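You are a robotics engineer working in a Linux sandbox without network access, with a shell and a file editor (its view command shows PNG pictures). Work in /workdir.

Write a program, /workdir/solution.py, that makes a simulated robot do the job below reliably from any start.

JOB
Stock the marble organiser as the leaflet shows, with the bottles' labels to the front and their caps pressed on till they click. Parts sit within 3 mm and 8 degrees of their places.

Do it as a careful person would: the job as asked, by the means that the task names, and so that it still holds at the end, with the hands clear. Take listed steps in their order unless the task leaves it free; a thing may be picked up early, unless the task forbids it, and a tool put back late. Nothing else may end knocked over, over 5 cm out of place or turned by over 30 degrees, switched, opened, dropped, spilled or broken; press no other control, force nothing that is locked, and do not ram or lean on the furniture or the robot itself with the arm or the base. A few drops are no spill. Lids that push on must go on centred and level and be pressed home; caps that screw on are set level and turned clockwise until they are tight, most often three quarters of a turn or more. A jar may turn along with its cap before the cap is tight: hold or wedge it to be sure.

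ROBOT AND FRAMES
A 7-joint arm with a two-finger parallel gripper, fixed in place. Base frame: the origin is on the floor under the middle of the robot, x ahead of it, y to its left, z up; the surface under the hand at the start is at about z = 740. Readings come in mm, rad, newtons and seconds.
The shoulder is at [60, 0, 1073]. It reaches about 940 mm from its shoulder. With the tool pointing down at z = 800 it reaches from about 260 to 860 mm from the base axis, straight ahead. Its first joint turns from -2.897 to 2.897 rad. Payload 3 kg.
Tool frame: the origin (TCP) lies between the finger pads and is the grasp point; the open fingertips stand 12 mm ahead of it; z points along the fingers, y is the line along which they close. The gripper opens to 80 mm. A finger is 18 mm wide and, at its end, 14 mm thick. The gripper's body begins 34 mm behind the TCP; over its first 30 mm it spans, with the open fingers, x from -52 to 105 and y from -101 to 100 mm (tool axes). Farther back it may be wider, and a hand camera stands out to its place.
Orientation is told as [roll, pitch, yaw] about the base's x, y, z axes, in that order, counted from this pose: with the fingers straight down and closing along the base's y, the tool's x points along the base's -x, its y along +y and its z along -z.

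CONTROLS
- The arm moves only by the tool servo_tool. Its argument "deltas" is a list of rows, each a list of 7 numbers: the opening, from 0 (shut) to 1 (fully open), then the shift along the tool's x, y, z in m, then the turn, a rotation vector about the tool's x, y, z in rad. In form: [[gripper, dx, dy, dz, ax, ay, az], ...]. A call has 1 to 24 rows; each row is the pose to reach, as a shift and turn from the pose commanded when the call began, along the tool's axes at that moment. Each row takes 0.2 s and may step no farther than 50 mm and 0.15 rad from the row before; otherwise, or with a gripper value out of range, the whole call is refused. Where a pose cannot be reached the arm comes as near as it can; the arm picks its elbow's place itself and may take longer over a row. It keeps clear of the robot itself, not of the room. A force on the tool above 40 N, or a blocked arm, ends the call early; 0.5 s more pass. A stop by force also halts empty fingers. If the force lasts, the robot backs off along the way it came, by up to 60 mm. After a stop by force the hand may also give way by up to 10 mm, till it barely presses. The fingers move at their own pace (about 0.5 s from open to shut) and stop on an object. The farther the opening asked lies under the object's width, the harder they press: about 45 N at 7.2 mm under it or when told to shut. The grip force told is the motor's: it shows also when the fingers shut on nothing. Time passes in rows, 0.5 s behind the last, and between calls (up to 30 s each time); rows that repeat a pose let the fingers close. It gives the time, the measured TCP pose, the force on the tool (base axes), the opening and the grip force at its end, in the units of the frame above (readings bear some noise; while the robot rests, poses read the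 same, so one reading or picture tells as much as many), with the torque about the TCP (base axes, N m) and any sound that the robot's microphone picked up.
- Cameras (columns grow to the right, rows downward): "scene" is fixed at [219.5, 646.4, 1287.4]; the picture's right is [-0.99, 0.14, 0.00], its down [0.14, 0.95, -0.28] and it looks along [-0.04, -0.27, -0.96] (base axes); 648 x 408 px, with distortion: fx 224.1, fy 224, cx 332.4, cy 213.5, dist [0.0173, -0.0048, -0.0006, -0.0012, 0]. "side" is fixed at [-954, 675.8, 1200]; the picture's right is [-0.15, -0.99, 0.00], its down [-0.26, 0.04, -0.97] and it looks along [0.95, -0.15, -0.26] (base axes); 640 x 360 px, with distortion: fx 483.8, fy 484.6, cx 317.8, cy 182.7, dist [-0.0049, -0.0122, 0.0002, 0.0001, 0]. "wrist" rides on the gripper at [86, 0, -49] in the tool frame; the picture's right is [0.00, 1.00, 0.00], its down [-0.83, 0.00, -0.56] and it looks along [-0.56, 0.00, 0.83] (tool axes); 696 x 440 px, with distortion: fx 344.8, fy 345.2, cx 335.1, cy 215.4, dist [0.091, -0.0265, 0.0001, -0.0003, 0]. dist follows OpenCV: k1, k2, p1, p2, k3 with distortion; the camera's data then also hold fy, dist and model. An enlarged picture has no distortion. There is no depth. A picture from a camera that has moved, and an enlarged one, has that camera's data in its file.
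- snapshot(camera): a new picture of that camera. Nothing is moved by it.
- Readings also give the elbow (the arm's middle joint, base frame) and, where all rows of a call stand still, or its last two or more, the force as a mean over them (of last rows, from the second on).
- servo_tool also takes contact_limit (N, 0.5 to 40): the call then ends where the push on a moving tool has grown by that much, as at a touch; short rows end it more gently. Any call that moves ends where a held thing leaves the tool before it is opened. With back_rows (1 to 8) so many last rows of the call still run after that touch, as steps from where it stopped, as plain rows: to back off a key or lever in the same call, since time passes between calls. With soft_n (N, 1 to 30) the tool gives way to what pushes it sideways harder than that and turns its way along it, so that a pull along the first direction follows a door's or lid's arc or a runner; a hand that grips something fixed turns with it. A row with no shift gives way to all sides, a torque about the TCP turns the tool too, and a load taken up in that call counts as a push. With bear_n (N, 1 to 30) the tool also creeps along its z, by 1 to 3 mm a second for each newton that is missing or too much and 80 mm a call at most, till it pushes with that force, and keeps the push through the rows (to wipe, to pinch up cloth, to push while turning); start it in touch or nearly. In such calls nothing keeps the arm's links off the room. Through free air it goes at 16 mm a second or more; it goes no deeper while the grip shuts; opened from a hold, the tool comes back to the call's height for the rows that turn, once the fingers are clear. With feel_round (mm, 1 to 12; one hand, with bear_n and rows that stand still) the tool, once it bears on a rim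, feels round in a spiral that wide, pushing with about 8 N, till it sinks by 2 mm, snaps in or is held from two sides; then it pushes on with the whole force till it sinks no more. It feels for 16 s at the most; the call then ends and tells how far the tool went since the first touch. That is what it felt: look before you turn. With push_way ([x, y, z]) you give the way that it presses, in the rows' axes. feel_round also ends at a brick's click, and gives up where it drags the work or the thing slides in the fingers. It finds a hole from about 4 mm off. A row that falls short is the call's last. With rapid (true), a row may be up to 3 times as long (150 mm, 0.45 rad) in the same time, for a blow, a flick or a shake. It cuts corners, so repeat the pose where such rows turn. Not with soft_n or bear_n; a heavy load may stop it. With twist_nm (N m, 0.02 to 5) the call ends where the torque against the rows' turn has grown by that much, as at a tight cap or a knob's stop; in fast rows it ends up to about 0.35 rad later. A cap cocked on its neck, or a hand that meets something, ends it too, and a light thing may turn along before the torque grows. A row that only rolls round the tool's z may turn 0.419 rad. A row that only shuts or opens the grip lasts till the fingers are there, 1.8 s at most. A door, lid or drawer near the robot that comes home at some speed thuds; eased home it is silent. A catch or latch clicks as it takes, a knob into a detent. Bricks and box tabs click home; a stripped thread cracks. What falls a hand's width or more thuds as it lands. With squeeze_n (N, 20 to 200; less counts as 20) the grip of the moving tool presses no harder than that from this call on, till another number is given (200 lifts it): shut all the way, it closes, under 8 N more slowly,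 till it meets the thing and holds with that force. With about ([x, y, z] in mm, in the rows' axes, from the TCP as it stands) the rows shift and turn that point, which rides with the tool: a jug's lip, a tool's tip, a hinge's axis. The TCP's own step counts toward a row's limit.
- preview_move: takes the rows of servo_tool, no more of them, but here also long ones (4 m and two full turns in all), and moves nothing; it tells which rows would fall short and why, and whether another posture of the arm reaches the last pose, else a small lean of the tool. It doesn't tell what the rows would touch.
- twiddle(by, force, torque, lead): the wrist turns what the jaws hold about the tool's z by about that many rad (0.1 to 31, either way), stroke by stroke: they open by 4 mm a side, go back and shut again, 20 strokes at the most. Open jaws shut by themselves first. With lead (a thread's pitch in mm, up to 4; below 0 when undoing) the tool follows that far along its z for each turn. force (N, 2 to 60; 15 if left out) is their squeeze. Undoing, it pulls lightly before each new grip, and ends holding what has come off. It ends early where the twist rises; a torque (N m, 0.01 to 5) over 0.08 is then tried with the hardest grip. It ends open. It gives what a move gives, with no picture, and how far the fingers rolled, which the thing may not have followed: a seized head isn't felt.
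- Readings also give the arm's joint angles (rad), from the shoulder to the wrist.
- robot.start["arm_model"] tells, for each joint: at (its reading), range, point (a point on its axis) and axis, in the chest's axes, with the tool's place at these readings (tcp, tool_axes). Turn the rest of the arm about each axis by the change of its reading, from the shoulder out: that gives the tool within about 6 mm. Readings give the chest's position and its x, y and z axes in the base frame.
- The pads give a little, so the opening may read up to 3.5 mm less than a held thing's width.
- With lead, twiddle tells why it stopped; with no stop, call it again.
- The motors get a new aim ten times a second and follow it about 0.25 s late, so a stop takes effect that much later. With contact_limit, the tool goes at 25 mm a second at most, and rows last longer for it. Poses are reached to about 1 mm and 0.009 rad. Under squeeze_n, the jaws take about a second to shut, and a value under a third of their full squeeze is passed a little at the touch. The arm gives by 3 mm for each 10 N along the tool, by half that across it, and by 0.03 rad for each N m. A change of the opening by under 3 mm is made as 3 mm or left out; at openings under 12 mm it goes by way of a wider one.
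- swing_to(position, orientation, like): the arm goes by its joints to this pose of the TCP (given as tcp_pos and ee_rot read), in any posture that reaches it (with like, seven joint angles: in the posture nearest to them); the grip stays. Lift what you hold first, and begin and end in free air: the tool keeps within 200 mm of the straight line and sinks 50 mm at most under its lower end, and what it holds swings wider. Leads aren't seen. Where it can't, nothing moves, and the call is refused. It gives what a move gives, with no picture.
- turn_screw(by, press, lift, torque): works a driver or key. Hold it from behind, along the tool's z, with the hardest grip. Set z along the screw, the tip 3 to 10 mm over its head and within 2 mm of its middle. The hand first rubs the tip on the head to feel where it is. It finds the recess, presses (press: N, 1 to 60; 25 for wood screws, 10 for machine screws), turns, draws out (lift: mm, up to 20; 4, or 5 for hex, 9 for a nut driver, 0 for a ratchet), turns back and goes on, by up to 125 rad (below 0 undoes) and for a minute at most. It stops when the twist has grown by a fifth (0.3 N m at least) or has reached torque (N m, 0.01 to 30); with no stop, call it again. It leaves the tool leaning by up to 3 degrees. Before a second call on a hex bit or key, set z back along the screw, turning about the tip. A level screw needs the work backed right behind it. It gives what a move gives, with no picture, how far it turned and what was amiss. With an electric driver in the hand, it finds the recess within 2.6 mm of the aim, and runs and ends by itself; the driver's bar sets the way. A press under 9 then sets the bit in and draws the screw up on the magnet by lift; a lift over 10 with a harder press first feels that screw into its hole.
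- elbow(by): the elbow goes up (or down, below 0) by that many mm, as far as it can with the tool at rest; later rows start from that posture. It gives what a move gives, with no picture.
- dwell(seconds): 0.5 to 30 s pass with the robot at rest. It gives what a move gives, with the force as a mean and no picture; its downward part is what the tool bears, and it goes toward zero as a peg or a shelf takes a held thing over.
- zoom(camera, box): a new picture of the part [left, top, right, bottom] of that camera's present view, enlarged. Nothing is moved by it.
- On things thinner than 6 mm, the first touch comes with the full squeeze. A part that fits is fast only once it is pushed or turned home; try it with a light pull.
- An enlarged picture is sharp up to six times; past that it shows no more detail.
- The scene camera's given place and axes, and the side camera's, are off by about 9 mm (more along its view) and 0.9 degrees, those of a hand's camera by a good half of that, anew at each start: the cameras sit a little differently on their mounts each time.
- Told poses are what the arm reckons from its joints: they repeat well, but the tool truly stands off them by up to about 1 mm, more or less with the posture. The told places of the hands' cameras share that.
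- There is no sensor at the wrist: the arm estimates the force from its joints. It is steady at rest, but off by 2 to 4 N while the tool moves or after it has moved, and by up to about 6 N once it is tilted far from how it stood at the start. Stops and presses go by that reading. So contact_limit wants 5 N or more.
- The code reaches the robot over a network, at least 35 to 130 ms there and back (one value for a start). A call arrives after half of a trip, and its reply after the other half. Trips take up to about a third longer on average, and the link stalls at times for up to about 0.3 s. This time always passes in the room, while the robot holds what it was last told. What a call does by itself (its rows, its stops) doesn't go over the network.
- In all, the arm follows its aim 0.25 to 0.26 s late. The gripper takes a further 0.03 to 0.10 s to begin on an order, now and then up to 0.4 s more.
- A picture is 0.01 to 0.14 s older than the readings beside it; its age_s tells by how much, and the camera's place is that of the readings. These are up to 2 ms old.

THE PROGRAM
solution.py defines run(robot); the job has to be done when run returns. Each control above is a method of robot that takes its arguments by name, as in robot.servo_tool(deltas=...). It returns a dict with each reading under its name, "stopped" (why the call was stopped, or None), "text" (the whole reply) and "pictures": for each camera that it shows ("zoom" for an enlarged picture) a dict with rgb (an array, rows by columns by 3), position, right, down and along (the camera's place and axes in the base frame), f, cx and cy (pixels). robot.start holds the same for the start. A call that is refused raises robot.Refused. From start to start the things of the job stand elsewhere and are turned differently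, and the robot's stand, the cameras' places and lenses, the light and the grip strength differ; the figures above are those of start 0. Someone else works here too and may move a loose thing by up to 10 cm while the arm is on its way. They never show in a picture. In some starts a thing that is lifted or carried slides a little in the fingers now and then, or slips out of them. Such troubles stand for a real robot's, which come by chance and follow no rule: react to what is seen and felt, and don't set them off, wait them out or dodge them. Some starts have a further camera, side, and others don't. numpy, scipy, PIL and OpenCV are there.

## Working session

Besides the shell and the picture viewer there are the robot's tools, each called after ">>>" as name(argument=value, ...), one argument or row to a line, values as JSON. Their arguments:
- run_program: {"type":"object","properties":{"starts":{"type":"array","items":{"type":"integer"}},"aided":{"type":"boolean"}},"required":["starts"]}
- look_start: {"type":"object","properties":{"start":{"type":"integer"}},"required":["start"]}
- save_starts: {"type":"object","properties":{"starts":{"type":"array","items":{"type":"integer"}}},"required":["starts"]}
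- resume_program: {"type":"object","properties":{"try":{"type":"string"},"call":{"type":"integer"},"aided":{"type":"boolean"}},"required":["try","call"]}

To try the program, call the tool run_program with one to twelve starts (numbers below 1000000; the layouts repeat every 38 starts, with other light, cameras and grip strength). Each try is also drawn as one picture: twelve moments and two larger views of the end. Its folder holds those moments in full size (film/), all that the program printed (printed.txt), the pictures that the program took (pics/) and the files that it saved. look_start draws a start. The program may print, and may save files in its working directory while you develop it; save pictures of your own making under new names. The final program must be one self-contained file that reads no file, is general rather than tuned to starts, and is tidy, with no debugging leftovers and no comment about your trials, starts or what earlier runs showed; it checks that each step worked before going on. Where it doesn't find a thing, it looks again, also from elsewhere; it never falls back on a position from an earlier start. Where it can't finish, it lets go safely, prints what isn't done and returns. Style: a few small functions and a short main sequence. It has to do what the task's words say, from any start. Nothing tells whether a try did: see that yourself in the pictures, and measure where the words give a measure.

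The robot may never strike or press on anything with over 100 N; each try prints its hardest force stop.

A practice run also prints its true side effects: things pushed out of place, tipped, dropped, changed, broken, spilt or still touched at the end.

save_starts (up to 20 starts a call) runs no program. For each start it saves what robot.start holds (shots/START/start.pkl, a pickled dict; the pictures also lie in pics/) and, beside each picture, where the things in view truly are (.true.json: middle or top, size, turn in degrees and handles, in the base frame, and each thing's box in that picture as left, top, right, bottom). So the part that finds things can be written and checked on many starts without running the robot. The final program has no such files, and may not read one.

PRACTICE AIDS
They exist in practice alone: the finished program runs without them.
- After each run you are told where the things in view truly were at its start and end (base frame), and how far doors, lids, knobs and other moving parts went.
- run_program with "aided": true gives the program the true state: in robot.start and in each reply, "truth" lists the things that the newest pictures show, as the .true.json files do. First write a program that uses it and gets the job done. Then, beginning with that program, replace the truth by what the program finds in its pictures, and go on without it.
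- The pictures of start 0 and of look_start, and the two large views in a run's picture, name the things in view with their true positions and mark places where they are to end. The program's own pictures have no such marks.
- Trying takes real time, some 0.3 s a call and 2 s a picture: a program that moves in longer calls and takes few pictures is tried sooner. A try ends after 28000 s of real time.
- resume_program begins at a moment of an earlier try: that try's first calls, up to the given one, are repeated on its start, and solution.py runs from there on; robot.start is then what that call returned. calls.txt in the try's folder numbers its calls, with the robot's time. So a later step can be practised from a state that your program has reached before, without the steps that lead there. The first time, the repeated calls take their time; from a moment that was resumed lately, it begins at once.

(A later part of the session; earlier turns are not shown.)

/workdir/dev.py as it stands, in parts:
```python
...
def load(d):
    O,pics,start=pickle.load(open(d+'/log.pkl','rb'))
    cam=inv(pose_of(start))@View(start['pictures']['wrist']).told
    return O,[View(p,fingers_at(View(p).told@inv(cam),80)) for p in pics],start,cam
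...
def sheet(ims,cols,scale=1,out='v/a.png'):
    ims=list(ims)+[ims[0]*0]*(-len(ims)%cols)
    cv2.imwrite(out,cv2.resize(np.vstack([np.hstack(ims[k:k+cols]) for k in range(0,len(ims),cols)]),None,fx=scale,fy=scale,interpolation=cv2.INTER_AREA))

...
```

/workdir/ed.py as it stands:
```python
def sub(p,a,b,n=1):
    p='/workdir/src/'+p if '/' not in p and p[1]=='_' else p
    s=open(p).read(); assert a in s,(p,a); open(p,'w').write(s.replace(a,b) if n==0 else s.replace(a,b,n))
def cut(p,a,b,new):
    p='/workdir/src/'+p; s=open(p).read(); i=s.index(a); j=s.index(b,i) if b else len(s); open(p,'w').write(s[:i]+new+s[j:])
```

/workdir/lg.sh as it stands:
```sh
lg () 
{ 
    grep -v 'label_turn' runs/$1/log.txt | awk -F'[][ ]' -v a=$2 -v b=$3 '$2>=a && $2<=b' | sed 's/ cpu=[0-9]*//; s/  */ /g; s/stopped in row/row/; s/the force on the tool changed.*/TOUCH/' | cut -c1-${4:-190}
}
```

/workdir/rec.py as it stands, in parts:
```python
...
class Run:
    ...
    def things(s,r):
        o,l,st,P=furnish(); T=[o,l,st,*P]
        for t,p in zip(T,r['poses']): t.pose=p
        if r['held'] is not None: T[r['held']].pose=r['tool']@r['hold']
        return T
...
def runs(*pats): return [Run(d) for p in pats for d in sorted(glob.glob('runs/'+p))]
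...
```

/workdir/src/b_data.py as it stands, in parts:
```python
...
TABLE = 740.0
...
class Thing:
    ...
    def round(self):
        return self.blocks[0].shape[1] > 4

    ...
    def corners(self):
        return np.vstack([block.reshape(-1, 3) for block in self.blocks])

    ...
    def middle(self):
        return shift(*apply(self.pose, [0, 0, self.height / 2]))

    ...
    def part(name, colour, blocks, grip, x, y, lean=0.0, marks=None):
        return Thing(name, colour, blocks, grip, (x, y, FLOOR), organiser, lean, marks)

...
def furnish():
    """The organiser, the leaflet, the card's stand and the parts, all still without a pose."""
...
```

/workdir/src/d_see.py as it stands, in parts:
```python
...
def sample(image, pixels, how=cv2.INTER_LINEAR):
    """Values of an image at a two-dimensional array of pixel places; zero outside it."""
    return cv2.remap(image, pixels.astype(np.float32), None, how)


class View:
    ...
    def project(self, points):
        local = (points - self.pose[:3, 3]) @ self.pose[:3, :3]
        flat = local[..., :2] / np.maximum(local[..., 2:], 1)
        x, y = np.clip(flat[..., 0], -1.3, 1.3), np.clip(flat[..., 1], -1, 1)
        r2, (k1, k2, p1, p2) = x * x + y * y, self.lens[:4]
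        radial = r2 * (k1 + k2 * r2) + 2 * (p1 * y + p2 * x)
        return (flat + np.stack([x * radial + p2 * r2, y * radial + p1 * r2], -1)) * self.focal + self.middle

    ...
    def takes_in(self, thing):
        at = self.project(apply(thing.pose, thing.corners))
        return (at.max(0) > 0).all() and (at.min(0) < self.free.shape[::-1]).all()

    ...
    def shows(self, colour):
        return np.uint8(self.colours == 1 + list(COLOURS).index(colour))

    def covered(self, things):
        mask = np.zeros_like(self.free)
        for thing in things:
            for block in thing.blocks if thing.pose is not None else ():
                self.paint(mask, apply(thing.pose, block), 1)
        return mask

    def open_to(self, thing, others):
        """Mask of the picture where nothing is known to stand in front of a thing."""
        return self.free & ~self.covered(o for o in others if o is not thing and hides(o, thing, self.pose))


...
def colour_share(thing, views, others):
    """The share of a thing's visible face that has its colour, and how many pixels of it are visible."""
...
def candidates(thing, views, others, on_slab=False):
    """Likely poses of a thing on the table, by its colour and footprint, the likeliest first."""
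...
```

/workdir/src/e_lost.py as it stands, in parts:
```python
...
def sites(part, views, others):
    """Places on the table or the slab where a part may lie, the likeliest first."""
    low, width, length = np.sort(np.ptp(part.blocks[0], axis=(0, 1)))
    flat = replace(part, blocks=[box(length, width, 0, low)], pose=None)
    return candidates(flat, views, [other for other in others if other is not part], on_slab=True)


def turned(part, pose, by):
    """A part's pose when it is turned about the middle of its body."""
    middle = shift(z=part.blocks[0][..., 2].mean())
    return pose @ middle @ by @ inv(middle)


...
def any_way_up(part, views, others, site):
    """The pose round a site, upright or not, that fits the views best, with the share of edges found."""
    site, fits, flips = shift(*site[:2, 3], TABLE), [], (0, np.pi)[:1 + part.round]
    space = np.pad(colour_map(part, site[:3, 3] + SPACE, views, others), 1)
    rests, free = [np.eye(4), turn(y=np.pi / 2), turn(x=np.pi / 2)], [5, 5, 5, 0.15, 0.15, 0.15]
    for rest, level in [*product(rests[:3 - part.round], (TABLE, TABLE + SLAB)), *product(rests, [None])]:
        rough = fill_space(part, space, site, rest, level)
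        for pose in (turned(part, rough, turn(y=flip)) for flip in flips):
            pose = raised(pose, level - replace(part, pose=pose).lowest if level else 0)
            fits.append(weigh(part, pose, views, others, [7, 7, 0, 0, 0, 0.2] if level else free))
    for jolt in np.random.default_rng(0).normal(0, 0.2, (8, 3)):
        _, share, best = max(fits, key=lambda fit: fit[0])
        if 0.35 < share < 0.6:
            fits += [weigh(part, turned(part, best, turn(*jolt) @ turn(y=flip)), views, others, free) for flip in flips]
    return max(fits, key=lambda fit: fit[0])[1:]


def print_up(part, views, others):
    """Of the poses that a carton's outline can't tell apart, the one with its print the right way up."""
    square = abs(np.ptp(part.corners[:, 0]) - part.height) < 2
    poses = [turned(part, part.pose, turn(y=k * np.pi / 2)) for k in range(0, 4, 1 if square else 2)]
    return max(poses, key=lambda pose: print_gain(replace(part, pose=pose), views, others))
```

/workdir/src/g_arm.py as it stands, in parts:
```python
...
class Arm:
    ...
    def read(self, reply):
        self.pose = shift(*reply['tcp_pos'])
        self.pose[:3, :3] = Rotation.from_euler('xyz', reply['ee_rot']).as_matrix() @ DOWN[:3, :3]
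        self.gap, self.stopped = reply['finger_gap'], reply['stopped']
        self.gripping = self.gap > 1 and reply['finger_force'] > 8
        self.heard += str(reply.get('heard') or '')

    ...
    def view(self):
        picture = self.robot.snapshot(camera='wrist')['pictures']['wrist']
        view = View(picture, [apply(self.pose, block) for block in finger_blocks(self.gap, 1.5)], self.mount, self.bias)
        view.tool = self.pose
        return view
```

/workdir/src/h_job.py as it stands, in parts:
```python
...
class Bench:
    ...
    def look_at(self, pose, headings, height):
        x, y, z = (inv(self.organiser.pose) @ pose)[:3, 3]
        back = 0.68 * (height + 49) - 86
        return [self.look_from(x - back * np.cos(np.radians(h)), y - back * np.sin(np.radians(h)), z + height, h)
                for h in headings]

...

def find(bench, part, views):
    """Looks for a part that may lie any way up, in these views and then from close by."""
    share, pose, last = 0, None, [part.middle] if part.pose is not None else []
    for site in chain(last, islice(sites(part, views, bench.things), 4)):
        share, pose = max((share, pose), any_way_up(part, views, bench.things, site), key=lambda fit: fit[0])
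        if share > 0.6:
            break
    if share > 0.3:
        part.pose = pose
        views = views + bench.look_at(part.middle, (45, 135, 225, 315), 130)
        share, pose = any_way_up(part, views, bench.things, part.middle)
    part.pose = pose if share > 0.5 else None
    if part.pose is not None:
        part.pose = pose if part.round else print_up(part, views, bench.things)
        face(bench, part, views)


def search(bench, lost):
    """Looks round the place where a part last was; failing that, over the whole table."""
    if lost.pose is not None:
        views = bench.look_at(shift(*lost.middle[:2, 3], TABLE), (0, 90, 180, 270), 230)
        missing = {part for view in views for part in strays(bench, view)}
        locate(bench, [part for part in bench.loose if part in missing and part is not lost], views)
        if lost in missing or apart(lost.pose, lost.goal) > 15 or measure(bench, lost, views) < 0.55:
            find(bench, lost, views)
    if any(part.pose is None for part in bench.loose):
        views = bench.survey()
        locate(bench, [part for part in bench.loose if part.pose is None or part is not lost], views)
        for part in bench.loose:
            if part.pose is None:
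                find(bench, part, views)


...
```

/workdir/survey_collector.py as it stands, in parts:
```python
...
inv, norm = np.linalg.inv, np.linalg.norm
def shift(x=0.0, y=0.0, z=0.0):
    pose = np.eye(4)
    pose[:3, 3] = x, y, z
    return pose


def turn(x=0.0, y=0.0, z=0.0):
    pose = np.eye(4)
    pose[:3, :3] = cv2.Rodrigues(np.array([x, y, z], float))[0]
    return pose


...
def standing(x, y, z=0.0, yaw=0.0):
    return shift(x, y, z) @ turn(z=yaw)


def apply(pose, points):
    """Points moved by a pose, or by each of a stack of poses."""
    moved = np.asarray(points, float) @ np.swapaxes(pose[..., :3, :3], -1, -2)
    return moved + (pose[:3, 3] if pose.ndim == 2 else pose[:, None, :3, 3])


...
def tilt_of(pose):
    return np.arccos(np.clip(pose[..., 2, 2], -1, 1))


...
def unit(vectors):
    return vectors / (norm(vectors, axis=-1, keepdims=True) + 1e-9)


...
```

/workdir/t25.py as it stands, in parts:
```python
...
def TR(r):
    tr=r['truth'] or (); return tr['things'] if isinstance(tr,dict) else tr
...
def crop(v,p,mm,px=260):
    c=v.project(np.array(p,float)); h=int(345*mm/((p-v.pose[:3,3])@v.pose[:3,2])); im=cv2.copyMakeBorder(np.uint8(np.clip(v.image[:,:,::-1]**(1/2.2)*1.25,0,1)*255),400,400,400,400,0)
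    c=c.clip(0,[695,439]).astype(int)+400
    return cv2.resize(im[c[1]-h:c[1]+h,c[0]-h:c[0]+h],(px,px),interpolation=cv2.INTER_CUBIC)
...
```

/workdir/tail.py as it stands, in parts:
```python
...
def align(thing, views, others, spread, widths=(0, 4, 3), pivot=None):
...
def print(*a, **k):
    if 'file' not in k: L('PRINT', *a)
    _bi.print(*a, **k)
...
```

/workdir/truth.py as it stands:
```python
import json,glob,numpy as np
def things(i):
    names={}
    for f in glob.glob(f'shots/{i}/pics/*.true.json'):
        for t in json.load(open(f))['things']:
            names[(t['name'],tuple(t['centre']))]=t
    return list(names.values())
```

View /workdir/v/a.png

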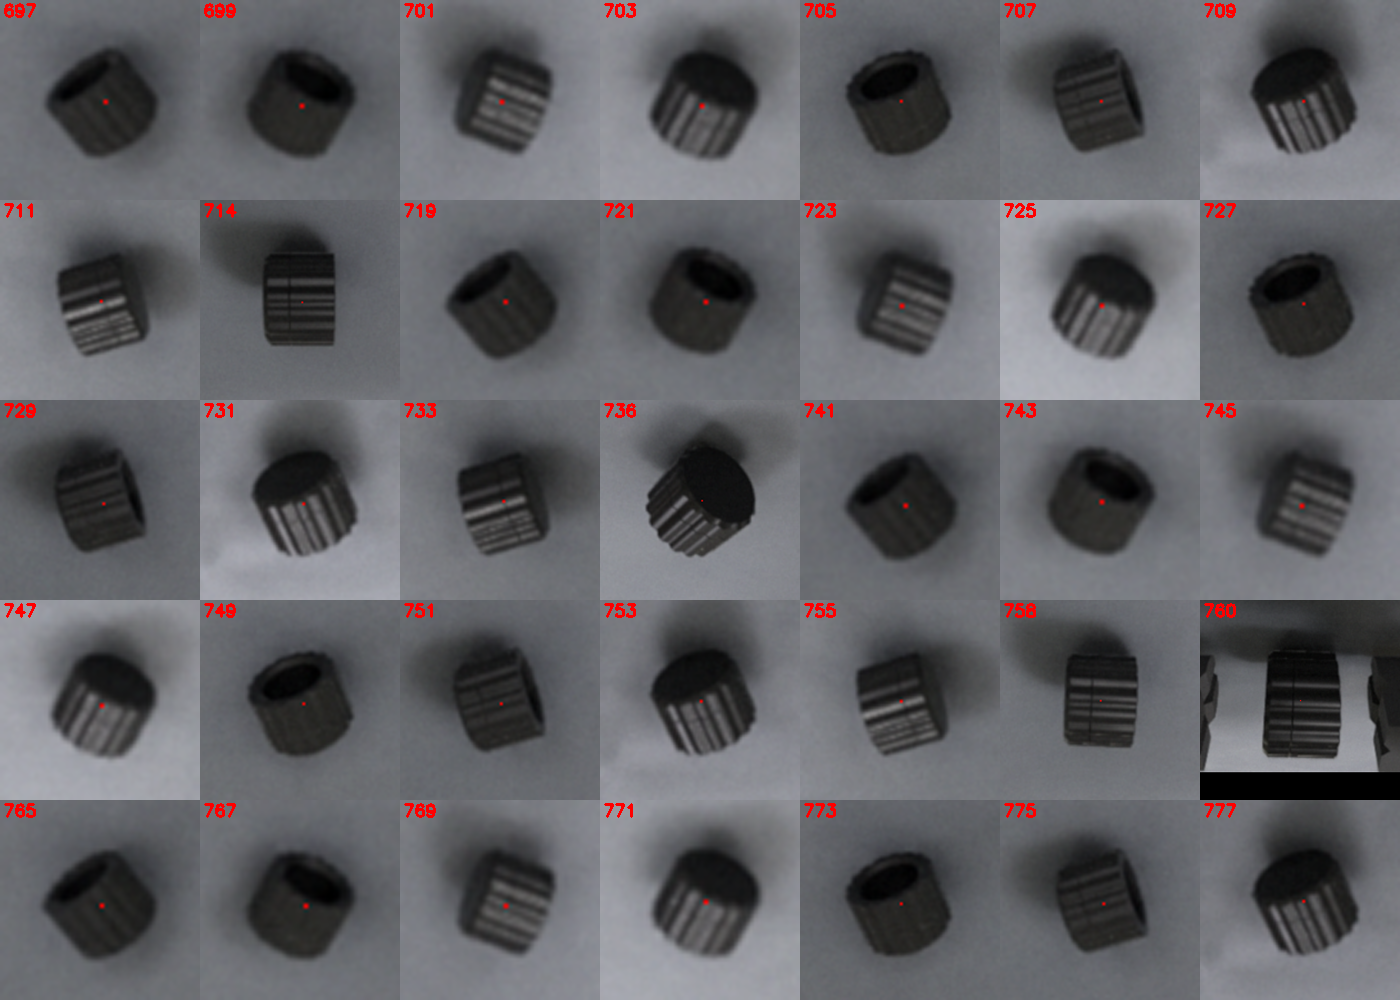

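```bash
cd /workdir && cat > t31.py <<'E'
from t25 import *
def finds(pat='021_*'):
    for R in runs(pat):
        L=R.rec; i=0
        while i<len(L)-8:
            G=L[i:i+8]
            if all('search' in r['stack'] and 'survey' not in r['stack'] for r in G) and not any('find' in r['stack'] for r in G[:4]) and all('find' in r['stack'] for r in G[4:]):
                k=G[0]['part']; t=R.things(G[0])[k]; after=R.things(L[i+8])[k]; close=R.things(G[4])[k]; c=close.middle[:3,3]
                seen=[x for r in G for x in TR(r) if abs(x['size'][0]-np.ptp(t.corners[:,0]))<1.5 and (not t.labelled or t.name.split()[0] in x['name']) and norm(x['centre']-c)<40]
                yield R,G,k,(seen[-1] if seen else None),c,t.pose,after.pose
                i+=8
            else: i+=1
if __name__=='__main__':
    for R,G,k,x,c,before,after in finds():
        t=furnish()[3][k-3]
        if t.name in ('cap','glass') or 'jar' in t.name:
            print(R.start,G[-1]['call'],k,t.name,c.round(),'before',before[:3,2].round(2),'after',None if after is None else after[:3,2].round(2),x and (x['tilt'],x['yaw']))
E
python3 t31.py
```

```text
1 679 7 cap [215. 550. 748.] before [0. 0. 1.] after [ 0.01  0.02 -1.  ] None
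1 711 7 cap [ 69. 692. 751.] before [ 0.91  0.33 -0.26] after [ 0.33 -0.94 -0.11] None
1 733 7 cap [ 69. 692. 751.] before [ 0.3  -0.95 -0.11] after [ 0.08  0.11 -0.99] None
1 755 7 cap [ 69. 692. 751.] before [ 0.07  0.12 -0.99] after [ 0.4  -0.9  -0.17] None
1 779 7 cap [ 69. 691. 751.] before [ 0.41 -0.9  -0.17] after [ 0.11  0.26 -0.96] None
1 801 7 cap [ 70. 691. 751.] before [ 0.1   0.26 -0.96] after [-0.93 -0.36 -0.01] None
1 833 7 cap [ 74. 696. 748.] before [-0.29  0.1   0.95] after [ 0.02  0.   -1.  ] None
1 865 7 cap [ 70. 689. 751.] before [ 0.91  0.33 -0.26] after [-0.22  0.97  0.01] None
1 887 7 cap [ 70. 690. 750.] before [-0.19  0.98  0.01] after None None
1 974 9 cap [191. 493. 751.] before [0. 0. 1.] after [ 0.63 -0.78 -0.04] (90, 41.0)
1 1006 9 cap [181. 505. 748.] before [ 0.43 -0.15  0.89] after [ 0.01  0.03 -1.  ] (180, 148.0)
1 1038 9 cap [173. 504. 751.] before [ 0.97 -0.   -0.26] after [-1.    0.01 -0.06] (90, 89.0)
1 1070 9 cap [182. 502. 749.] before [-0.36 -0.    0.93] after [ 0.02  0.   -1.  ] None
1 1102 9 cap [175. 496. 750.] before [ 0.97  0.   -0.26] after [ 0.18  0.43 -0.89] (90, -89.0)
1 1126 9 cap [175. 496. 751.] before [ 0.18  0.43 -0.89] after [1.   0.01 0.  ] (90, -89.0)
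1 1158 9 cap [180. 504. 747.] before [0.23 0.2  0.95] after [-0.04 -0.05  1.  ] (0, -137.0)
1 1209 10 cap [ 70. 689. 751.] before [0. 0. 1.] after [ 0.32 -0.93 -0.15] None
1 1231 10 cap [ 70. 690. 750.] before [ 0.36 -0.92 -0.15] after [ 0.36 -0.92 -0.15] None
1 1253 10 cap [ 70. 690. 751.] before [ 0.37 -0.92 -0.15] after [ 0.01  0.3  -0.95] None
1 1275 10 cap [ 69. 691. 752.] before [-0.01  0.3  -0.95] after [-0.16 -0.44  0.89] None
1 1297 10 cap [ 69. 690. 751.] before [-0.18 -0.42  0.89] after [ 0.15  0.23 -0.96] None
1 1319 10 cap [ 70. 690. 751.] before [ 0.15  0.24 -0.96] after [ 0.23 -0.96 -0.16] None
1 1341 10 cap [ 69. 689. 751.] before [ 0.32 -0.94 -0.16] after [0.94 0.34 0.04] None
1 1374 10 cap [ 62. 684. 747.] before [0.16 0.13 0.98] after [-0.08 -0.04  1.  ] None
1 1401 10 cap [344. 555. 748.] before [0. 0. 1.] after [ 0.01  0.01 -1.  ] None
1 1433 10 cap [209. 614. 751.] before [ 0.16  0.92 -0.36] after [ 0.17  0.99 -0.02] None
1 1466 10 cap [210. 598. 747.] before [0.27 0.23 0.93] after [-0.07 -0.09  0.99] None
1 1554 11 glass [599. 491. 767.] before [0. 0. 1.] after [-0.63 -0.78 -0.01] (90, -39.0)
1 1620 11 glass [258. 584. 779.] before [-0.2  -0.17  0.97] after [-0.  0. -1.] None
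1 1643 11 glass [348. 601. 779.] before [-0.  0. -1.] after [ 0. -0. -1.] None
1 1677 11 glass [ 81. 727. 767.] before [-1.    0.   -0.05] after [-1.   -0.01 -0.02] (90, -90.0)
1 1710 11 glass [116. 717. 779.] before [0. 0. 1.] after [0. 0. 1.] (0, -164.0)
1 1759 12 glass [522. 511. 766.] before [0. 0. 1.] after [-0.08 -1.    0.01] (90, -5.0)
1 1792 12 glass [232. 590. 779.] before [ 0.22 -0.4   0.89] after [ 0. -0. -1.] (180, -8.0)
1 1827 12 glass [ 81. 728. 766.] before [-1.   -0.   -0.05] after [1.   0.01 0.01] (90, -90.0)
1 1862 12 glass [ 53. 717. 779.] before [ 0. -0.  1.] after [ 0. -0. -1.] (180, 6.0)
1 1884 12 glass [ 53. 718. 779.] before [ 0. -0. -1.] after [ 0. -0. -1.] (180, 6.0)
1 1918 12 glass [ 54. 718. 766.] before [ 1.    0.   -0.05] after [-1.  0. -0.] (90, 90.0)
1 1952 12 glass [ 95. 717. 778.] before [ 0. -0.  1.] after [-0. -0. -1.] (180, 42.0)
1 1986 12 glass [ 97. 717. 766.] before [ 1.    0.   -0.05] after [-1.   -0.01  0.01] (90, 90.0)
1 2020 12 glass [138. 718. 779.] before [ 0. -0.  1.] after [ 0. -0. -1.] (180, 84.0)
1 2054 12 glass [ 65. 721. 765.] before [ 1.   -0.   -0.05] after [1.   0.   0.01] (90, 90.0)
1 2087 12 glass [ 42. 706. 779.] before [ 0.   -0.01  1.  ] after [-0.  0.  1.] (0, 73.0)
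1 2428 18 cotton pad jar [571. 164. 762.] before [0. 0. 1.] after [-0.  0.  1.] (0, -82.0)
1 2474 19 bath salts jar [615. 267. 761.] before [0. 0. 1.] after [ 0.71  0.71 -0.  ] (90, 135.0)
1 2505 19 bath salts jar [667. 190. 760.] before [ 0.64  0.77 -0.  ] after [-0.64 -0.77  0.01] (90, 140.0)
1 2538 19 bath salts jar [582. 102. 766.] before [-0.  0.  1.] after [ 0.  0. -1.] (180, -180.0)
1 2571 19 bath salts jar [638. 157. 760.] before [ 0.94  0.34 -0.04] after [0.94 0.33 0.04] (90, 110.0)
1 2605 19 bath salts jar [604.  81. 767.] before [-0.  0.  1.] after [-0.   -0.01  1.  ] (0, -67.0)
2 652 7 cap [464. 243. 747.] before [0. 0. 1.] after [ 0.02  0.01 -1.  ] None
2 685 7 cap [451. 216. 748.] before [ 0.16  0.92 -0.36] after [ 0.02 -0.   -1.  ] None
2 716 7 cap [369. 234. 751.] before [ 0.74 -0.62 -0.26] after [ 0.76 -0.64  0.05] None
2 749 7 cap [384. 230. 747.] before [ 0.29 -0.11  0.95] after [-0.02 -0.    1.  ] None
2 804 8 cap [807. 649. 751.] before [0. 0. 1.] after [ 0.66 -0.75  0.01] None
2 822 8 cap [620. 266. 757.] before [ 0.66 -0.75  0.01] after None None
2 992 9 cap [484. 290. 747.] before [0. 0. 1.] after [-0.1   0.01  0.99] None
2 1519 11 glass [ 732. -288.  767.] before [0. 0. 1.] after [-0.38 -0.92  0.01] (90, -22.0)
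2 1595 11 glass [ 670. -176.  779.] before [-0.01  0.    1.  ] after [ 0. -0. -1.] (180, 112.0)
2 1659 11 glass [ 670. -176.  779.] before [ 0. -0. -1.] after [ 0.  0. -1.] (180, 112.0)
2 1743 11 glass [384. 244. 767.] before [-0.94  0.34 -0.1 ] after [-0.94  0.35  0.02] (90, 70.0)
2 1820 11 glass [415. 229. 779.] before [0. 0. 1.] after [ 0. -0.  1.] (0, -90.0)
2 1868 12 glass [ 665. -244.  767.] before [0. 0. 1.] after [ 0.97 -0.23 -0.02] (90, -103.0)
2 1903 12 glass [476. 245. 779.] before [ 0.38 -0.14  0.91] after [-0. -0.  1.] (0, -76.0)
2 2875 18 cotton pad jar [ 461. -296.  762.] before [0. 0. 1.] after [-0.01 -0.01  1.  ] (0, 79.0)
```

```bash
cd /workdir && cat > t32.py <<'E'
from t31 import *
TRUE={(1,1554):(.63,.78),(1,1677):(-1,0),(1,1759):(.08,1),(1,1827):(-1,0),(1,1918):(1,0),(1,1986):(1,0),(1,2054):(1,0),(2,1519):(.38,.92),(2,1743):(-.94,.35),(2,1868):(.97,-.23),
 (1,2474):(.71,.71),(1,2505):(.64,.77),(1,2571):(.94,.33),
 (1,711):(.93,.36),(1,801):(.93,.36),(1,865):(.94,.34),(1,1341):(.94,.34),(1,974):(-.63,.78),(1,1038):(1,0),(1,1126):(1,0),(1,1433):(.17,.99),(2,716):(.76,-.64)}
def lying():
    for R,G,k,x,c,before,after in finds():
        a=TRUE.get((R.start,G[-1]['call']))
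        if a:
            T=R.things(G[0]); t=T[k]; a=unit(np.array([*a,0.])); p=np.eye(4); p[:3,:3]=np.c_[np.cross([0,0,1.],a),[0,0,1],a]
            t.pose=shift(*(x['centre'] if x else c))@p@shift(z=-t.height/2); yield R,G,T,t
if __name__=='__main__':
    ims=[]
    for R,G,T,t in lying():
        if t.name==sys.argv[1] and G[-1]['call'] in eval(sys.argv[2]):
            for r in G[4:]:
                v=R.view(r); q=v.project(apply(t.pose,[0,0,t.height])).round().astype(int); v.image[q[1]-1:q[1]+1,q[0]-1:q[0]+1]=1,0,0
                im=crop(v,t.middle[:3,3],t.height*.8,350); cv2.putText(im,f"{R.start} {r['call']}",(3,16),0,.55,(0,0,255),2); ims.append(im)
    sheet(ims,4)
E
python3 t32.py glass "(1554,1918,1519,1868)"
```

```text
(no output)
```

View /workdir/v/a.png

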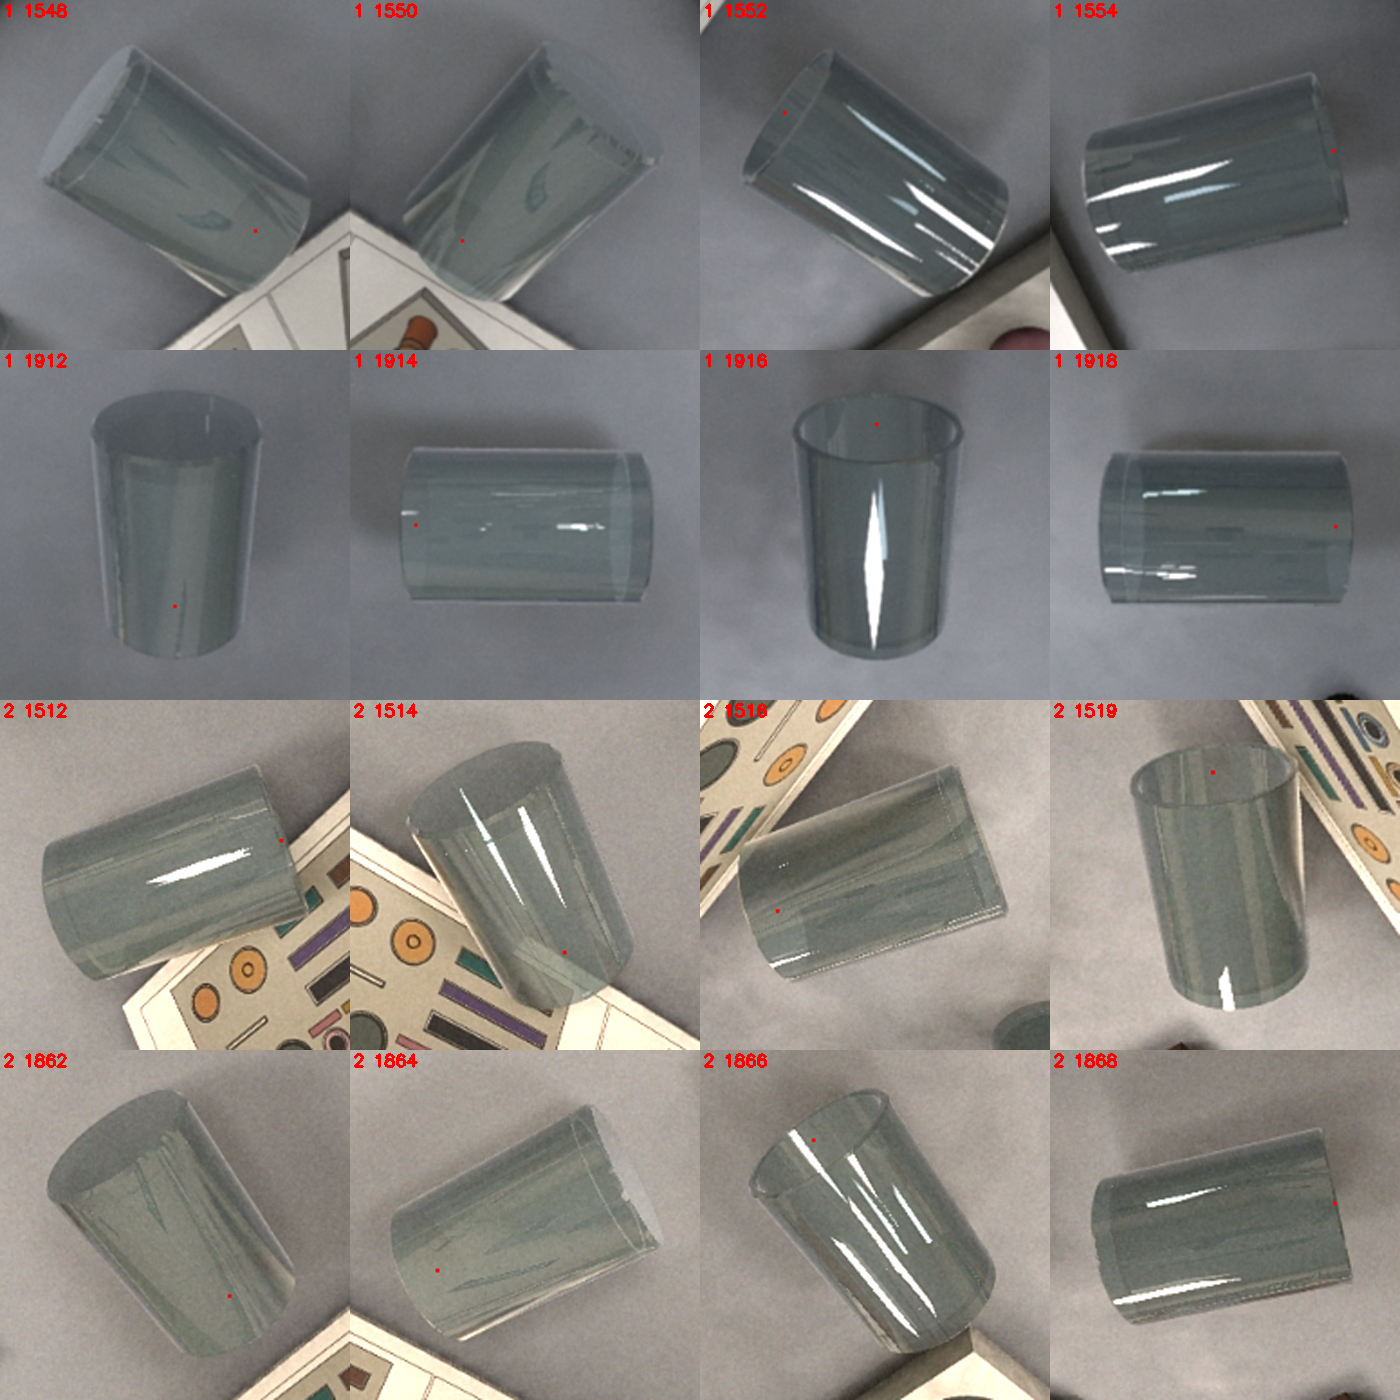

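```bash
cd /workdir && cat > t33.py <<'E'
from t32 import *
import pickle,os
def ring(part, views, others, mode):
    points, _, out = part.marks; total=weight=0
    world=apply(part.pose, points); centre=apply(part.pose,[0,0,points[0,2]])
    for view in views:
        facing=unit(view.pose[:3,3]-centre)@part.pose[:3,:3]@out[0]
        if facing<.25: continue
        r=norm(points[0,:2]); R=np.ptp(part.corners[:,0])/2
        radii={0:np.arange(r-3,r+1.01,.25),1:np.arange(r*.5,r+1.01,.25),2:np.arange(r-2,r+1.3,.25)}[mode]
        pts=apply(part.pose,(points*[1,1,0])[:,None]*radii[:,None]/r+[0,0,points[0,2]])
        val=np.log(sample(view.image,view.project(pts))+.004)
        ch=np.ptp(cv2.blur(val,(1,3)),axis=1).mean(1)
        w=(facing-.25)**2/norm(view.pose[:3,3]-centre)**2
        total+=w*np.median(ch); weight+=w
    return total/(weight+1e-12)
if not os.path.exists('v/ly.pkl'):
    out=[]
    for R,G,T,t in lying():
        V=[R.view(r,True) for r in G]; m=t.marks; t.marks=None
        s=align(t,V[4:],T,[2,2,1,0,0,.1],(0,4,3,3),t.middle); t.marks=m; out.append((s,t.pose))
    pickle.dump(out,open('v/ly.pkl','wb'))
for (R,G,T,t),(s,p) in zip(lying(),pickle.load(open('v/ly.pkl','rb'))):
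    V=[R.view(r,True) for r in G]; t.pose=p; f=replace(t,pose=turned(t,p,turn(y=np.pi)))
    best=max(abs(unit(v.pose[:3,3]-t.middle[:3,3])@p[:3,2]) for v in V[4:])
    print(R.start,G[-1]['call'],t.name,f'{s:.2f} facing {best:.2f}',*[f'| {ring(t,V,T,m):.2f} {ring(f,V,T,m):.2f}' for m in (0,1,2)])
E
rm -f v/ly.pkl; python3 t33.py
```

```text
1 711 cap 0.81 facing 0.52 | 0.60 0.19 | 0.64 0.20 | 0.57 0.19
1 801 cap 0.78 facing 0.52 | 0.59 0.20 | 0.60 0.18 | 0.57 0.26
1 865 cap 0.80 facing 0.52 | 0.52 0.30 | 0.59 0.31 | 0.51 0.30
1 974 cap 0.78 facing 0.42 | 0.41 0.19 | 0.42 0.17 | 0.47 0.33
1 1038 cap 0.76 facing 0.56 | 0.54 0.12 | 0.55 0.12 | 0.53 0.16
1 1126 cap 0.80 facing 0.56 | 0.46 0.15 | 0.50 0.19 | 0.46 0.16
1 1341 cap 0.80 facing 0.52 | 0.51 0.20 | 0.53 0.20 | 0.47 0.21
1 1433 cap 0.78 facing 0.55 | 0.46 0.14 | 0.46 0.16 | 0.43 0.21
1 1554 glass 0.45 facing 0.44 | 0.00 0.10 | 0.00 0.17 | 0.00 0.12
1 1677 glass 0.61 facing 0.56 | 0.17 0.10 | 0.45 0.24 | 0.15 0.10
1 1759 glass 0.50 facing 0.56 | 0.19 0.15 | 0.36 0.32 | 0.16 0.15
1 1827 glass 0.65 facing 0.56 | 0.16 0.12 | 0.37 0.24 | 0.16 0.12
1 1918 glass 0.65 facing 0.56 | 0.23 0.08 | 0.34 0.15 | 0.22 0.09
1 1986 glass 0.58 facing 0.56 | 0.25 0.08 | 0.38 0.15 | 0.22 0.11
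1 2054 glass 0.66 facing 0.56 | 0.24 0.08 | 0.35 0.16 | 0.23 0.11
1 2474 bath salts jar 0.88 facing 0.40 | 0.94 0.32 | 1.15 0.41 | 0.94 0.33
1 2505 bath salts jar 0.89 facing 0.43 | 0.85 0.27 | 1.05 0.35 | 0.75 0.30
1 2571 bath salts jar 0.81 facing 0.53 | 0.66 0.27 | 0.90 0.31 | 0.68 0.29
2 716 cap 0.81 facing 0.56 | 0.88 0.17 | 0.97 0.19 | 0.92 0.18
2 1519 glass 0.75 facing 0.52 | 0.25 0.16 | 0.35 0.24 | 0.24 0.15
2 1743 glass 0.66 facing 0.51 | 0.15 0.10 | 0.28 0.28 | 0.15 0.10
2 1868 glass 0.61 facing 0.48 | 0.24 0.11 | 0.41 0.17 | 0.23 0.12
```

```bash
cd /workdir && cat ed.py && python3 - <<'E'
from ed import *
sub('src/e_lost.py','''    site, fits, flips = shift(*site[:2, 3], TABLE), [], (0, np.pi)[:1 + part.round]
''','''    site, fits, flips = shift(*site[:2, 3], TABLE), [], np.radians((0, 180, 90, 270) if part.round else (0,))
''')
sub('src/e_lost.py','for pose in (turned(part, rough, turn(y=flip)) for flip in flips):','for pose in (turned(part, rough, turn(x=flip)) for flip in flips):')
sub('src/e_lost.py','turn(*jolt) @ turn(y=flip)), views, others, free) for flip in flips]','turn(*jolt) @ turn(x=flip)), views, others, free) for flip in flips[:2]]')
cut('src/e_lost.py','def print_up(','@@END@@','') if False else None
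s=open('src/e_lost.py').read()
i=s.index('def print_up(')
s=s[:i]+'''def mouth_gain(part, views, others):
    """How plainly the inner edge of a mouth shows on the end of a round part that should have it."""
    points, _, out = part.marks
    spokes = apply(part.pose, points[:, None] + unit(points * [1, 1, 0])[:, None] * np.arange(-3, 1.1, 0.25)[:, None])
    gain = weight = 0
    for view in views:
        sight, pixels = apply(inv(part.pose), view.pose[:3, 3]) - points.mean(0), view.project(spokes)
        clear = sample(view.open_to(part, others), pixels).all(1)
        if clear.any():
            worth = clear.mean() * (max(0, unit(sight) @ out[0] - 0.15) / norm(sight)) ** 2
            change = np.ptp(np.log(sample(view.image, pixels[clear]) + 0.004), axis=1).mean(1)
            gain, weight = gain + worth * np.median(change), weight + worth
    return gain / weight if weight else 0.15


def right_way_round(part, views, others):
    """Of the poses that a part's outline can't tell apart, the one that fits its print or its mouth."""
    if part.round and (part.labelled or part.marks is None or abs(part.pose[2, 2]) > 0.5):
        return part.pose
    square = not part.round and abs(np.ptp(part.corners[:, 0]) - part.height) < 2
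    poses = [turned(part, part.pose, turn(y=k * np.pi / 2)) for k in range(0, 4, 1 if square else 2)]
    gain = mouth_gain if part.round else print_gain
    return max(poses, key=lambda pose: gain(replace(part, pose=pose), views, others))
'''
open('src/e_lost.py','w').write(s)
sub('src/h_job.py','''        part.pose = pose
        views = views + bench.look_at(part.middle, (45, 135, 225, 315), 130)
''','''        part.pose, (x, y) = pose, (inv(bench.organiser.pose) @ pose)[:2, 2]
        views = views + bench.look_at(part.middle, np.degrees(np.arctan2(y, x)) + np.arange(0, 360, 90), 130)
''')
sub('src/h_job.py','part.pose = pose if part.round else print_up(part, views, bench.things)','part.pose = right_way_round(part, views, bench.things)')
E
cat > t34.py <<'E'
from t32 import *
half=int(sys.argv[1])
for n,(R,G,T,t) in enumerate(lying()):
    if n%2!=half: continue
    true=t.pose; mid=t.middle; V=[R.view(r,True) for r in G]; t0=time.time(); t.pose=None
    s4,p4=any_way_up(t,V[:4],T,mid@shift(3,2))
    s,t.pose=any_way_up(t,V,T,mid); t.pose=right_way_round(t,V,T)
    print(R.start,G[-1]['call'],t.name,f'far {s4:.2f} {abs(p4[:3,2]@true[:3,2]):.2f} | {s:.2f} dot {t.pose[:3,2]@true[:3,2]:.3f} tilt {np.degrees(tilt_of(t.pose)):.0f} {time.time()-t0:.0f}s',flush=True)
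E
(python3 t34.py 0 > v/o1.txt 2>&1 & python3 t34.py 1 > v/o2.txt 2>&1; wait); cat v/o1.txt v/o2.txt
```

```text
def sub(p,a,b,n=1):
    p='/workdir/src/'+p if '/' not in p and p[1]=='_' else p
    s=open(p).read(); assert a in s,(p,a); open(p,'w').write(s.replace(a,b) if n==0 else s.replace(a,b,n))
def cut(p,a,b,new):
    p='/workdir/src/'+p; s=open(p).read(); i=s.index(a); j=s.index(b,i) if b else len(s); open(p,'w').write(s[:i]+new+s[j:])
1 711 cap far 0.83 1.00 | 0.80 dot 1.000 tilt 90 16s
1 865 cap far 0.84 1.00 | 0.81 dot 1.000 tilt 90 17s
1 1038 cap far 0.85 1.00 | 0.80 dot 1.000 tilt 90 17s
1 1341 cap far 0.82 1.00 | 0.80 dot 1.000 tilt 90 17s
1 1554 glass far 0.52 1.00 | 0.51 dot 0.999 tilt 88 40s
1 1759 glass far 0.66 1.00 | 0.57 dot -1.000 tilt 90 35s
1 1918 glass far 0.57 1.00 | 0.60 dot 1.000 tilt 90 40s
1 2054 glass far 0.58 1.00 | 0.61 dot 1.000 tilt 89 29s
1 2505 bath salts jar far 0.93 1.00 | 0.92 dot -1.000 tilt 90 22s
2 716 cap far 0.86 1.00 | 0.83 dot 1.000 tilt 89 16s
2 1743 glass far 0.66 1.00 | 0.65 dot 1.000 tilt 89 22s
1 801 cap far 0.84 1.00 | 0.80 dot 1.000 tilt 89 16s
1 974 cap far 0.82 1.00 | 0.75 dot 1.000 tilt 89 16s
1 1126 cap far 0.83 1.00 | 0.81 dot 1.000 tilt 89 16s
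1 1433 cap far 0.80 1.00 | 0.78 dot 1.000 tilt 90 15s
1 1677 glass far 0.60 1.00 | 0.60 dot 1.000 tilt 90 31s
1 1827 glass far 0.59 1.00 | 0.60 dot 1.000 tilt 91 30s
1 1986 glass far 0.57 1.00 | 0.58 dot 1.000 tilt 89 43s
1 2474 bath salts jar far 0.78 1.00 | 0.81 dot -1.000 tilt 90 20s
1 2571 bath salts jar far 0.86 1.00 | 0.85 dot -1.000 tilt 90 22s
2 1519 glass far 0.72 1.00 | 0.77 dot 1.000 tilt 89 25s
2 1868 glass far 0.77 1.00 | 0.66 dot -1.000 tilt 89 28s
```

```bash
cd /workdir && grep -a 'spot -> cap' runs/021_start2/log.txt | head -12 | cut -c1-120; python3 - <<'E'
from truth import things
for t in things(2):
    print(t['name'],t['centre'])
E
```

```text
[26 t=50 cpu=20]   spot -> cap 0.90 [413.4 172.6 740. ] rv[  0.   0. -90.]
[26 t=50 cpu=20]   spot -> cap 0.91 [477.2 387.3 740. ] rv[  0.   0. -90.]
[26 t=50 cpu=21]   spot -> cap 0.90 [318.4 150.6 740. ] rv[  0.   0. -90.]
[26 t=50 cpu=22]   spot -> cap 0.45 None
[58 t=132 cpu=28]   spot -> cap 0.45 None
[109 t=242 cpu=52]   spot -> cap 0.87 [413.5 172.6 740. ] rv[  0.   0. -90.]
[109 t=242 cpu=52]   spot -> cap 0.86 [318.4 150.4 740. ] rv[  0.   0. -90.]
[109 t=242 cpu=53]   spot -> cap 0.92 [477.4 387.2 740. ] rv[  0.   0. -90.]
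[109 t=242 cpu=54]   spot -> cap 0.45 None
[173 t=412 cpu=113]   spot -> cap 0.89 [413.4 172.6 740. ] rv[  0.   0. -90.]
[173 t=412 cpu=113]   spot -> cap 0.89 [318.6 150.7 740. ] rv[  0.   0. -90.]
[173 t=412 cpu=113]   spot -> cap 0.90 [477.4 387.1 740. ] rv[  0.   0. -90.]
small shampoo bottle [505.0, 225.0, 774.0]
small conditioner bottle [481.0, 157.0, 774.0]
small bath gel bottle [413.0, 329.0, 774.0]
small lotion bottle [413.0, 258.0, 774.0]
dental kit carton [716.0, 212.0, 757.0]
comb carton [595.0, 261.0, 760.0]
shower cap carton [635.0, -361.0, 766.0]
sewing kit carton [400.0, -327.0, 762.0]
smoked glass [595.0, -279.0, 779.0]
smoked glass [601.0, -486.0, 779.0]
cotton pad jar [370.0, -432.0, 762.0]
bamboo lid [516.0, -320.0, 752.0]
bath salts jar [456.0, -525.0, 767.0]
cork stopper [321.0, -205.0, 750.0]
welcome card [470.0, -475.0, 772.0]
black bottle cap [477.0, 388.0, 748.0]
```

```bash
cd /workdir && python3 - <<'E'
from ed import *
s=open('src/h_job.py').read()
i=s.index('def find(bench'); j=s.index('def search(')
body=s[i:j].replace('bench.things','others').replace('''    share, pose, last = 0''','''    others = [thing for thing in bench.things if thing is not part]
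    share, pose, last = 0''')
open('src/h_job.py','w').write(s[:i]+body+s[j:])
sub('src/e_lost.py','return candidates(flat, views, [other for other in others if other is not part], on_slab=True)','return candidates(flat, views, others, on_slab=True)')
sub('t34.py',"t.pose=None\n","t.pose=None; T=[o for o in T if o is not t]\n")
E
grep -a 'spot -> cap' runs/021_start2/log.txt | grep -v None | awk '{print $1,$8,$9,$10}' | sort -u -k3,3 | head -20; . ./lg.sh; lg 021_start2 600 636 150 | grep -a 'spot\|TAKE\|align'
```

```text
[109 [318.4 150.4 740.
[604 [318.6 150.5 740.
[26 [318.4 150.6 740.
[173 [318.6 150.7 740.
[237 [318.3 150.8 740.
[604 [413.6 172.5 740.
[26 [413.4 172.6 740.
[386 [413.5 172.7 740.
[468 [413.5 172.8 740.
[237 [413.4 172.9 740.
[604 [342.6 322.2 740.
[957 [342.7 322.4 740.
[173 [477.4 387.1 740.
[109 [477.4 387.2 740.
[26 [477.2 387.3 740.
[604 [485.2 400.1 740.
[846 [485.1 400.2 740.
[468 [484.9 400.3 740.
[436 [485.2 400.5 740.
[3374 [595.7 55.5 740.
[604 t=1484] spot -> dental kit 0.83 [716.5 212.1 740. ] rv[ 0. 0. 61.4]
[604 t=1484] spot -> glass 0.75 [ 601. -486.3 740. ] rv[ 0. 0. -90.]
[604 t=1484] spot -> glass 0.68 [ 594.6 -279.7 740. ] rv[ 0. 0. -90.]
[604 t=1484] spot -> cotton pad jar 0.75 [ 370.4 -432.6 740. ] rv[ 0. 0. -90.]
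[604 t=1484] spot -> comb 0.86 [595. 260.7 740. ] rv[ -0. -0. -90.9]
[604 t=1484] spot -> bath salts jar 0.71 [ 456.3 -525.9 740. ] rv[ 0. 0. -90.]
[604 t=1484] spot -> sewing kit 0.93 [ 400.1 -327.2 740. ] rv[ 0. 0. 65.]
[604 t=1484] spot -> shower cap 0.94 [ 634.8 -361.5 740. ] rv[0. 0. 7.7]
[604 t=1484] spot -> card 0.67 [ 470. -475.3 744. ] rv[ 0. 0. -0.1]
[604 t=1484] spot -> bamboo lid 0.86 [ 516. -320.5 740. ] rv[ 0. 0. -90.]
[604 t=1484] spot -> cork 0.85 [ 321. -205.4 740. ] rv[ 0. 0. -90.]
[604 t=1484] spot -> cap 0.90 [413.6 172.5 740. ] rv[ 0. 0. -90.]
[604 t=1484] spot -> cap 0.92 [318.6 150.5 740. ] rv[ 0. 0. -90.]
[604 t=1484] spot -> cap 0.87 [342.6 322.2 740. ] rv[ 0. 0. -90.]
[604 t=1484] spot -> cap 0.91 [485.2 400.1 740. ] rv[ 0. 0. -90.]
[604 t=1484] TAKE lotion bottle
[607 t=1498] align#62 lotion bottle n=1 s=0.83 d=[-0.1 -0. 0.1] rv[-0. -0. 0.] -> [517.9 107.5 757.8] rv[ -0.1 0. -73.4]
[609 t=1501] align#63 lotion bottle n=2 s=0.80 d=[0.1 0.1 0.1] rv[-0. -0. 0.] -> [518. 107.6 757.9] rv[ -0.1 0. -73.4]
[615 t=1509] align#64 organiser n=1 s=0.79 d=[-0.1 0. 0.2] rv[0. 0. 0.] -> [480. -50.3 740.2] rv[ 0. 0. -90.]
[625 t=1522] align#65 lotion bottle n=2 s=0.88 d=[-0.3 0.4 0. ] rv[0. 0. 1.8] -> [552.3 -54. 746. ] rv[ -0. -0. -90.2]
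[625 t=1522] align#66 lotion bottle n=2 s=0.88 d=[-0. 0.4 -0.7] rv[ 0.1 -0. -0. ] -> [552.7 -54. 745.3] rv[ 0. -0.1 -90.2]
[625 t=1522] TAKE cap
[628 t=1526] align#67 cap n=1 s=0.72 d=[-0.5 -0.4 -0.1] rv[ 0. 0. -0.] -> [413.1 172.1 739.9] rv[ 0. 0. -90.]
[630 t=1530] align#68 cap n=2 s=0.65 d=[-0.1 0.3 0. ] rv[ 0. 0. -0.] -> [413. 172.4 739.9] rv[ 0. 0. -90.]
```

```bash
cd /workdir && cat > t35.py <<'E'
from t25 import *
R=Run('runs/021_start2'); G=R.rec[:12]; V=[R.view(r,True) for r in G]; T=R.things(R.rec[13]); t=T[10]
print(t.name,t.pose)
for p in islice(candidates(t,V,T),8):
    tr=replace(t,pose=p); s=align(tr,V,T,[6,6,0,0,0,0],(0,0,4,3)); print(p[:3,3],tr.pose[:3,3],s,colour_share(tr,V,T))
tr=replace(t,pose=standing(342.6,322.2,740)); s=align(tr,V,T,[6,6,0,0,0,0],(0,0,4,3)); print(tr.pose[:3,3],s,colour_share(tr,V,T))
ims=[]
for v in V:
    if v.takes_in(tr):
        print(colour_share(tr,[v],T),np.bincount(v.colours[v.covered([tr])>0],minlength=14))
        ims.append(crop(v,[342.6,322.2,748],70,300)); v.image[v.shows('black')>0]=1,0,0; ims.append(crop(v,[342.6,322.2,748],70,300))
sheet(ims,4)
print([ (o.name,o.pose[:3,3].round()) for o in T if o.pose is not None and norm(o.pose[:2,3]-[342,322])<150])
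E
python3 t35.py
```

```text
cap None
[747.88 223.66 740.  ] [747.27 236.36 740.  ] 0.1893491124260355 (np.float64(0.9792503346720214), np.int64(1493))
[714.89 163.65 740.  ] [706.38 163.04 740.  ] 0.20241691842900303 (np.float64(0.993566833452466), np.int64(2797))
[612.87 241.63 740.  ] [613.58 246.3  740.  ] 0.2626865671641791 (np.float64(0.6313993174061433), np.int64(2343))
[735.88 199.65 740.  ] [726.91 198.69 740.  ] 0.22988505747126436 (np.float64(0.9916005599626692), np.int64(2142))
[615.87 274.63 740.  ] [616.7  288.13 740.  ] 0.25882352941176473 (np.float64(0.6780230326295585), np.int64(2083))
[342.86 319.58 740.  ] [342.33 322.44 740.  ] 0.8737541528239202 (np.float64(0.7010947168015231), np.int64(2100))
[612.88 214.63 740.  ] [613.72 211.29 740.  ] 0.3022670025188917 (np.float64(0.44416696396717803), np.int64(2802))
[756.87 247.66 740.  ] [747.48 257.64 740.  ] 0.07246376811594203 (np.float64(0.9841269841269841), np.int64(629))
[342.33 322.43 740.  ] 0.8737541528239202 (np.float64(0.7004279600570613), np.int64(2102))
(np.float64(0.9357798165137615), np.int64(653)) [ 41   0   0   0   0   0   0   0   0   0   0 612   0   0]
(np.float64(0.34864864864864864), np.int64(369)) [240   0   0   0   0   0   0   0   0   0   0 129   0   0]
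(np.float64(0.8023483365949119), np.int64(510)) [ 95   0   0   0   0   0  13   0   0   0   0 410   0   0]
(np.float64(0.38392857142857145), np.int64(111)) [ 48   0 114  13   0   6   0   0   0   0   0  43   0   2]
(np.float64(0.4264705882352941), np.int64(135)) [ 96   0   0   0   0   3 146   0   0   0   0  58   0   0]
(np.float64(0.7478260869565218), np.int64(114)) [ 35   0   0   0   0   0   0   0   0   0   0 104   0   0]
(np.float64(0.6398104265402843), np.int64(210)) [ 85   0   0   0   0   0  10   0   0   0   0 135   0   9]
[('bath gel bottle', array([413., 329., 740.])), ('lotion bottle', array([413., 258., 740.]))]
```

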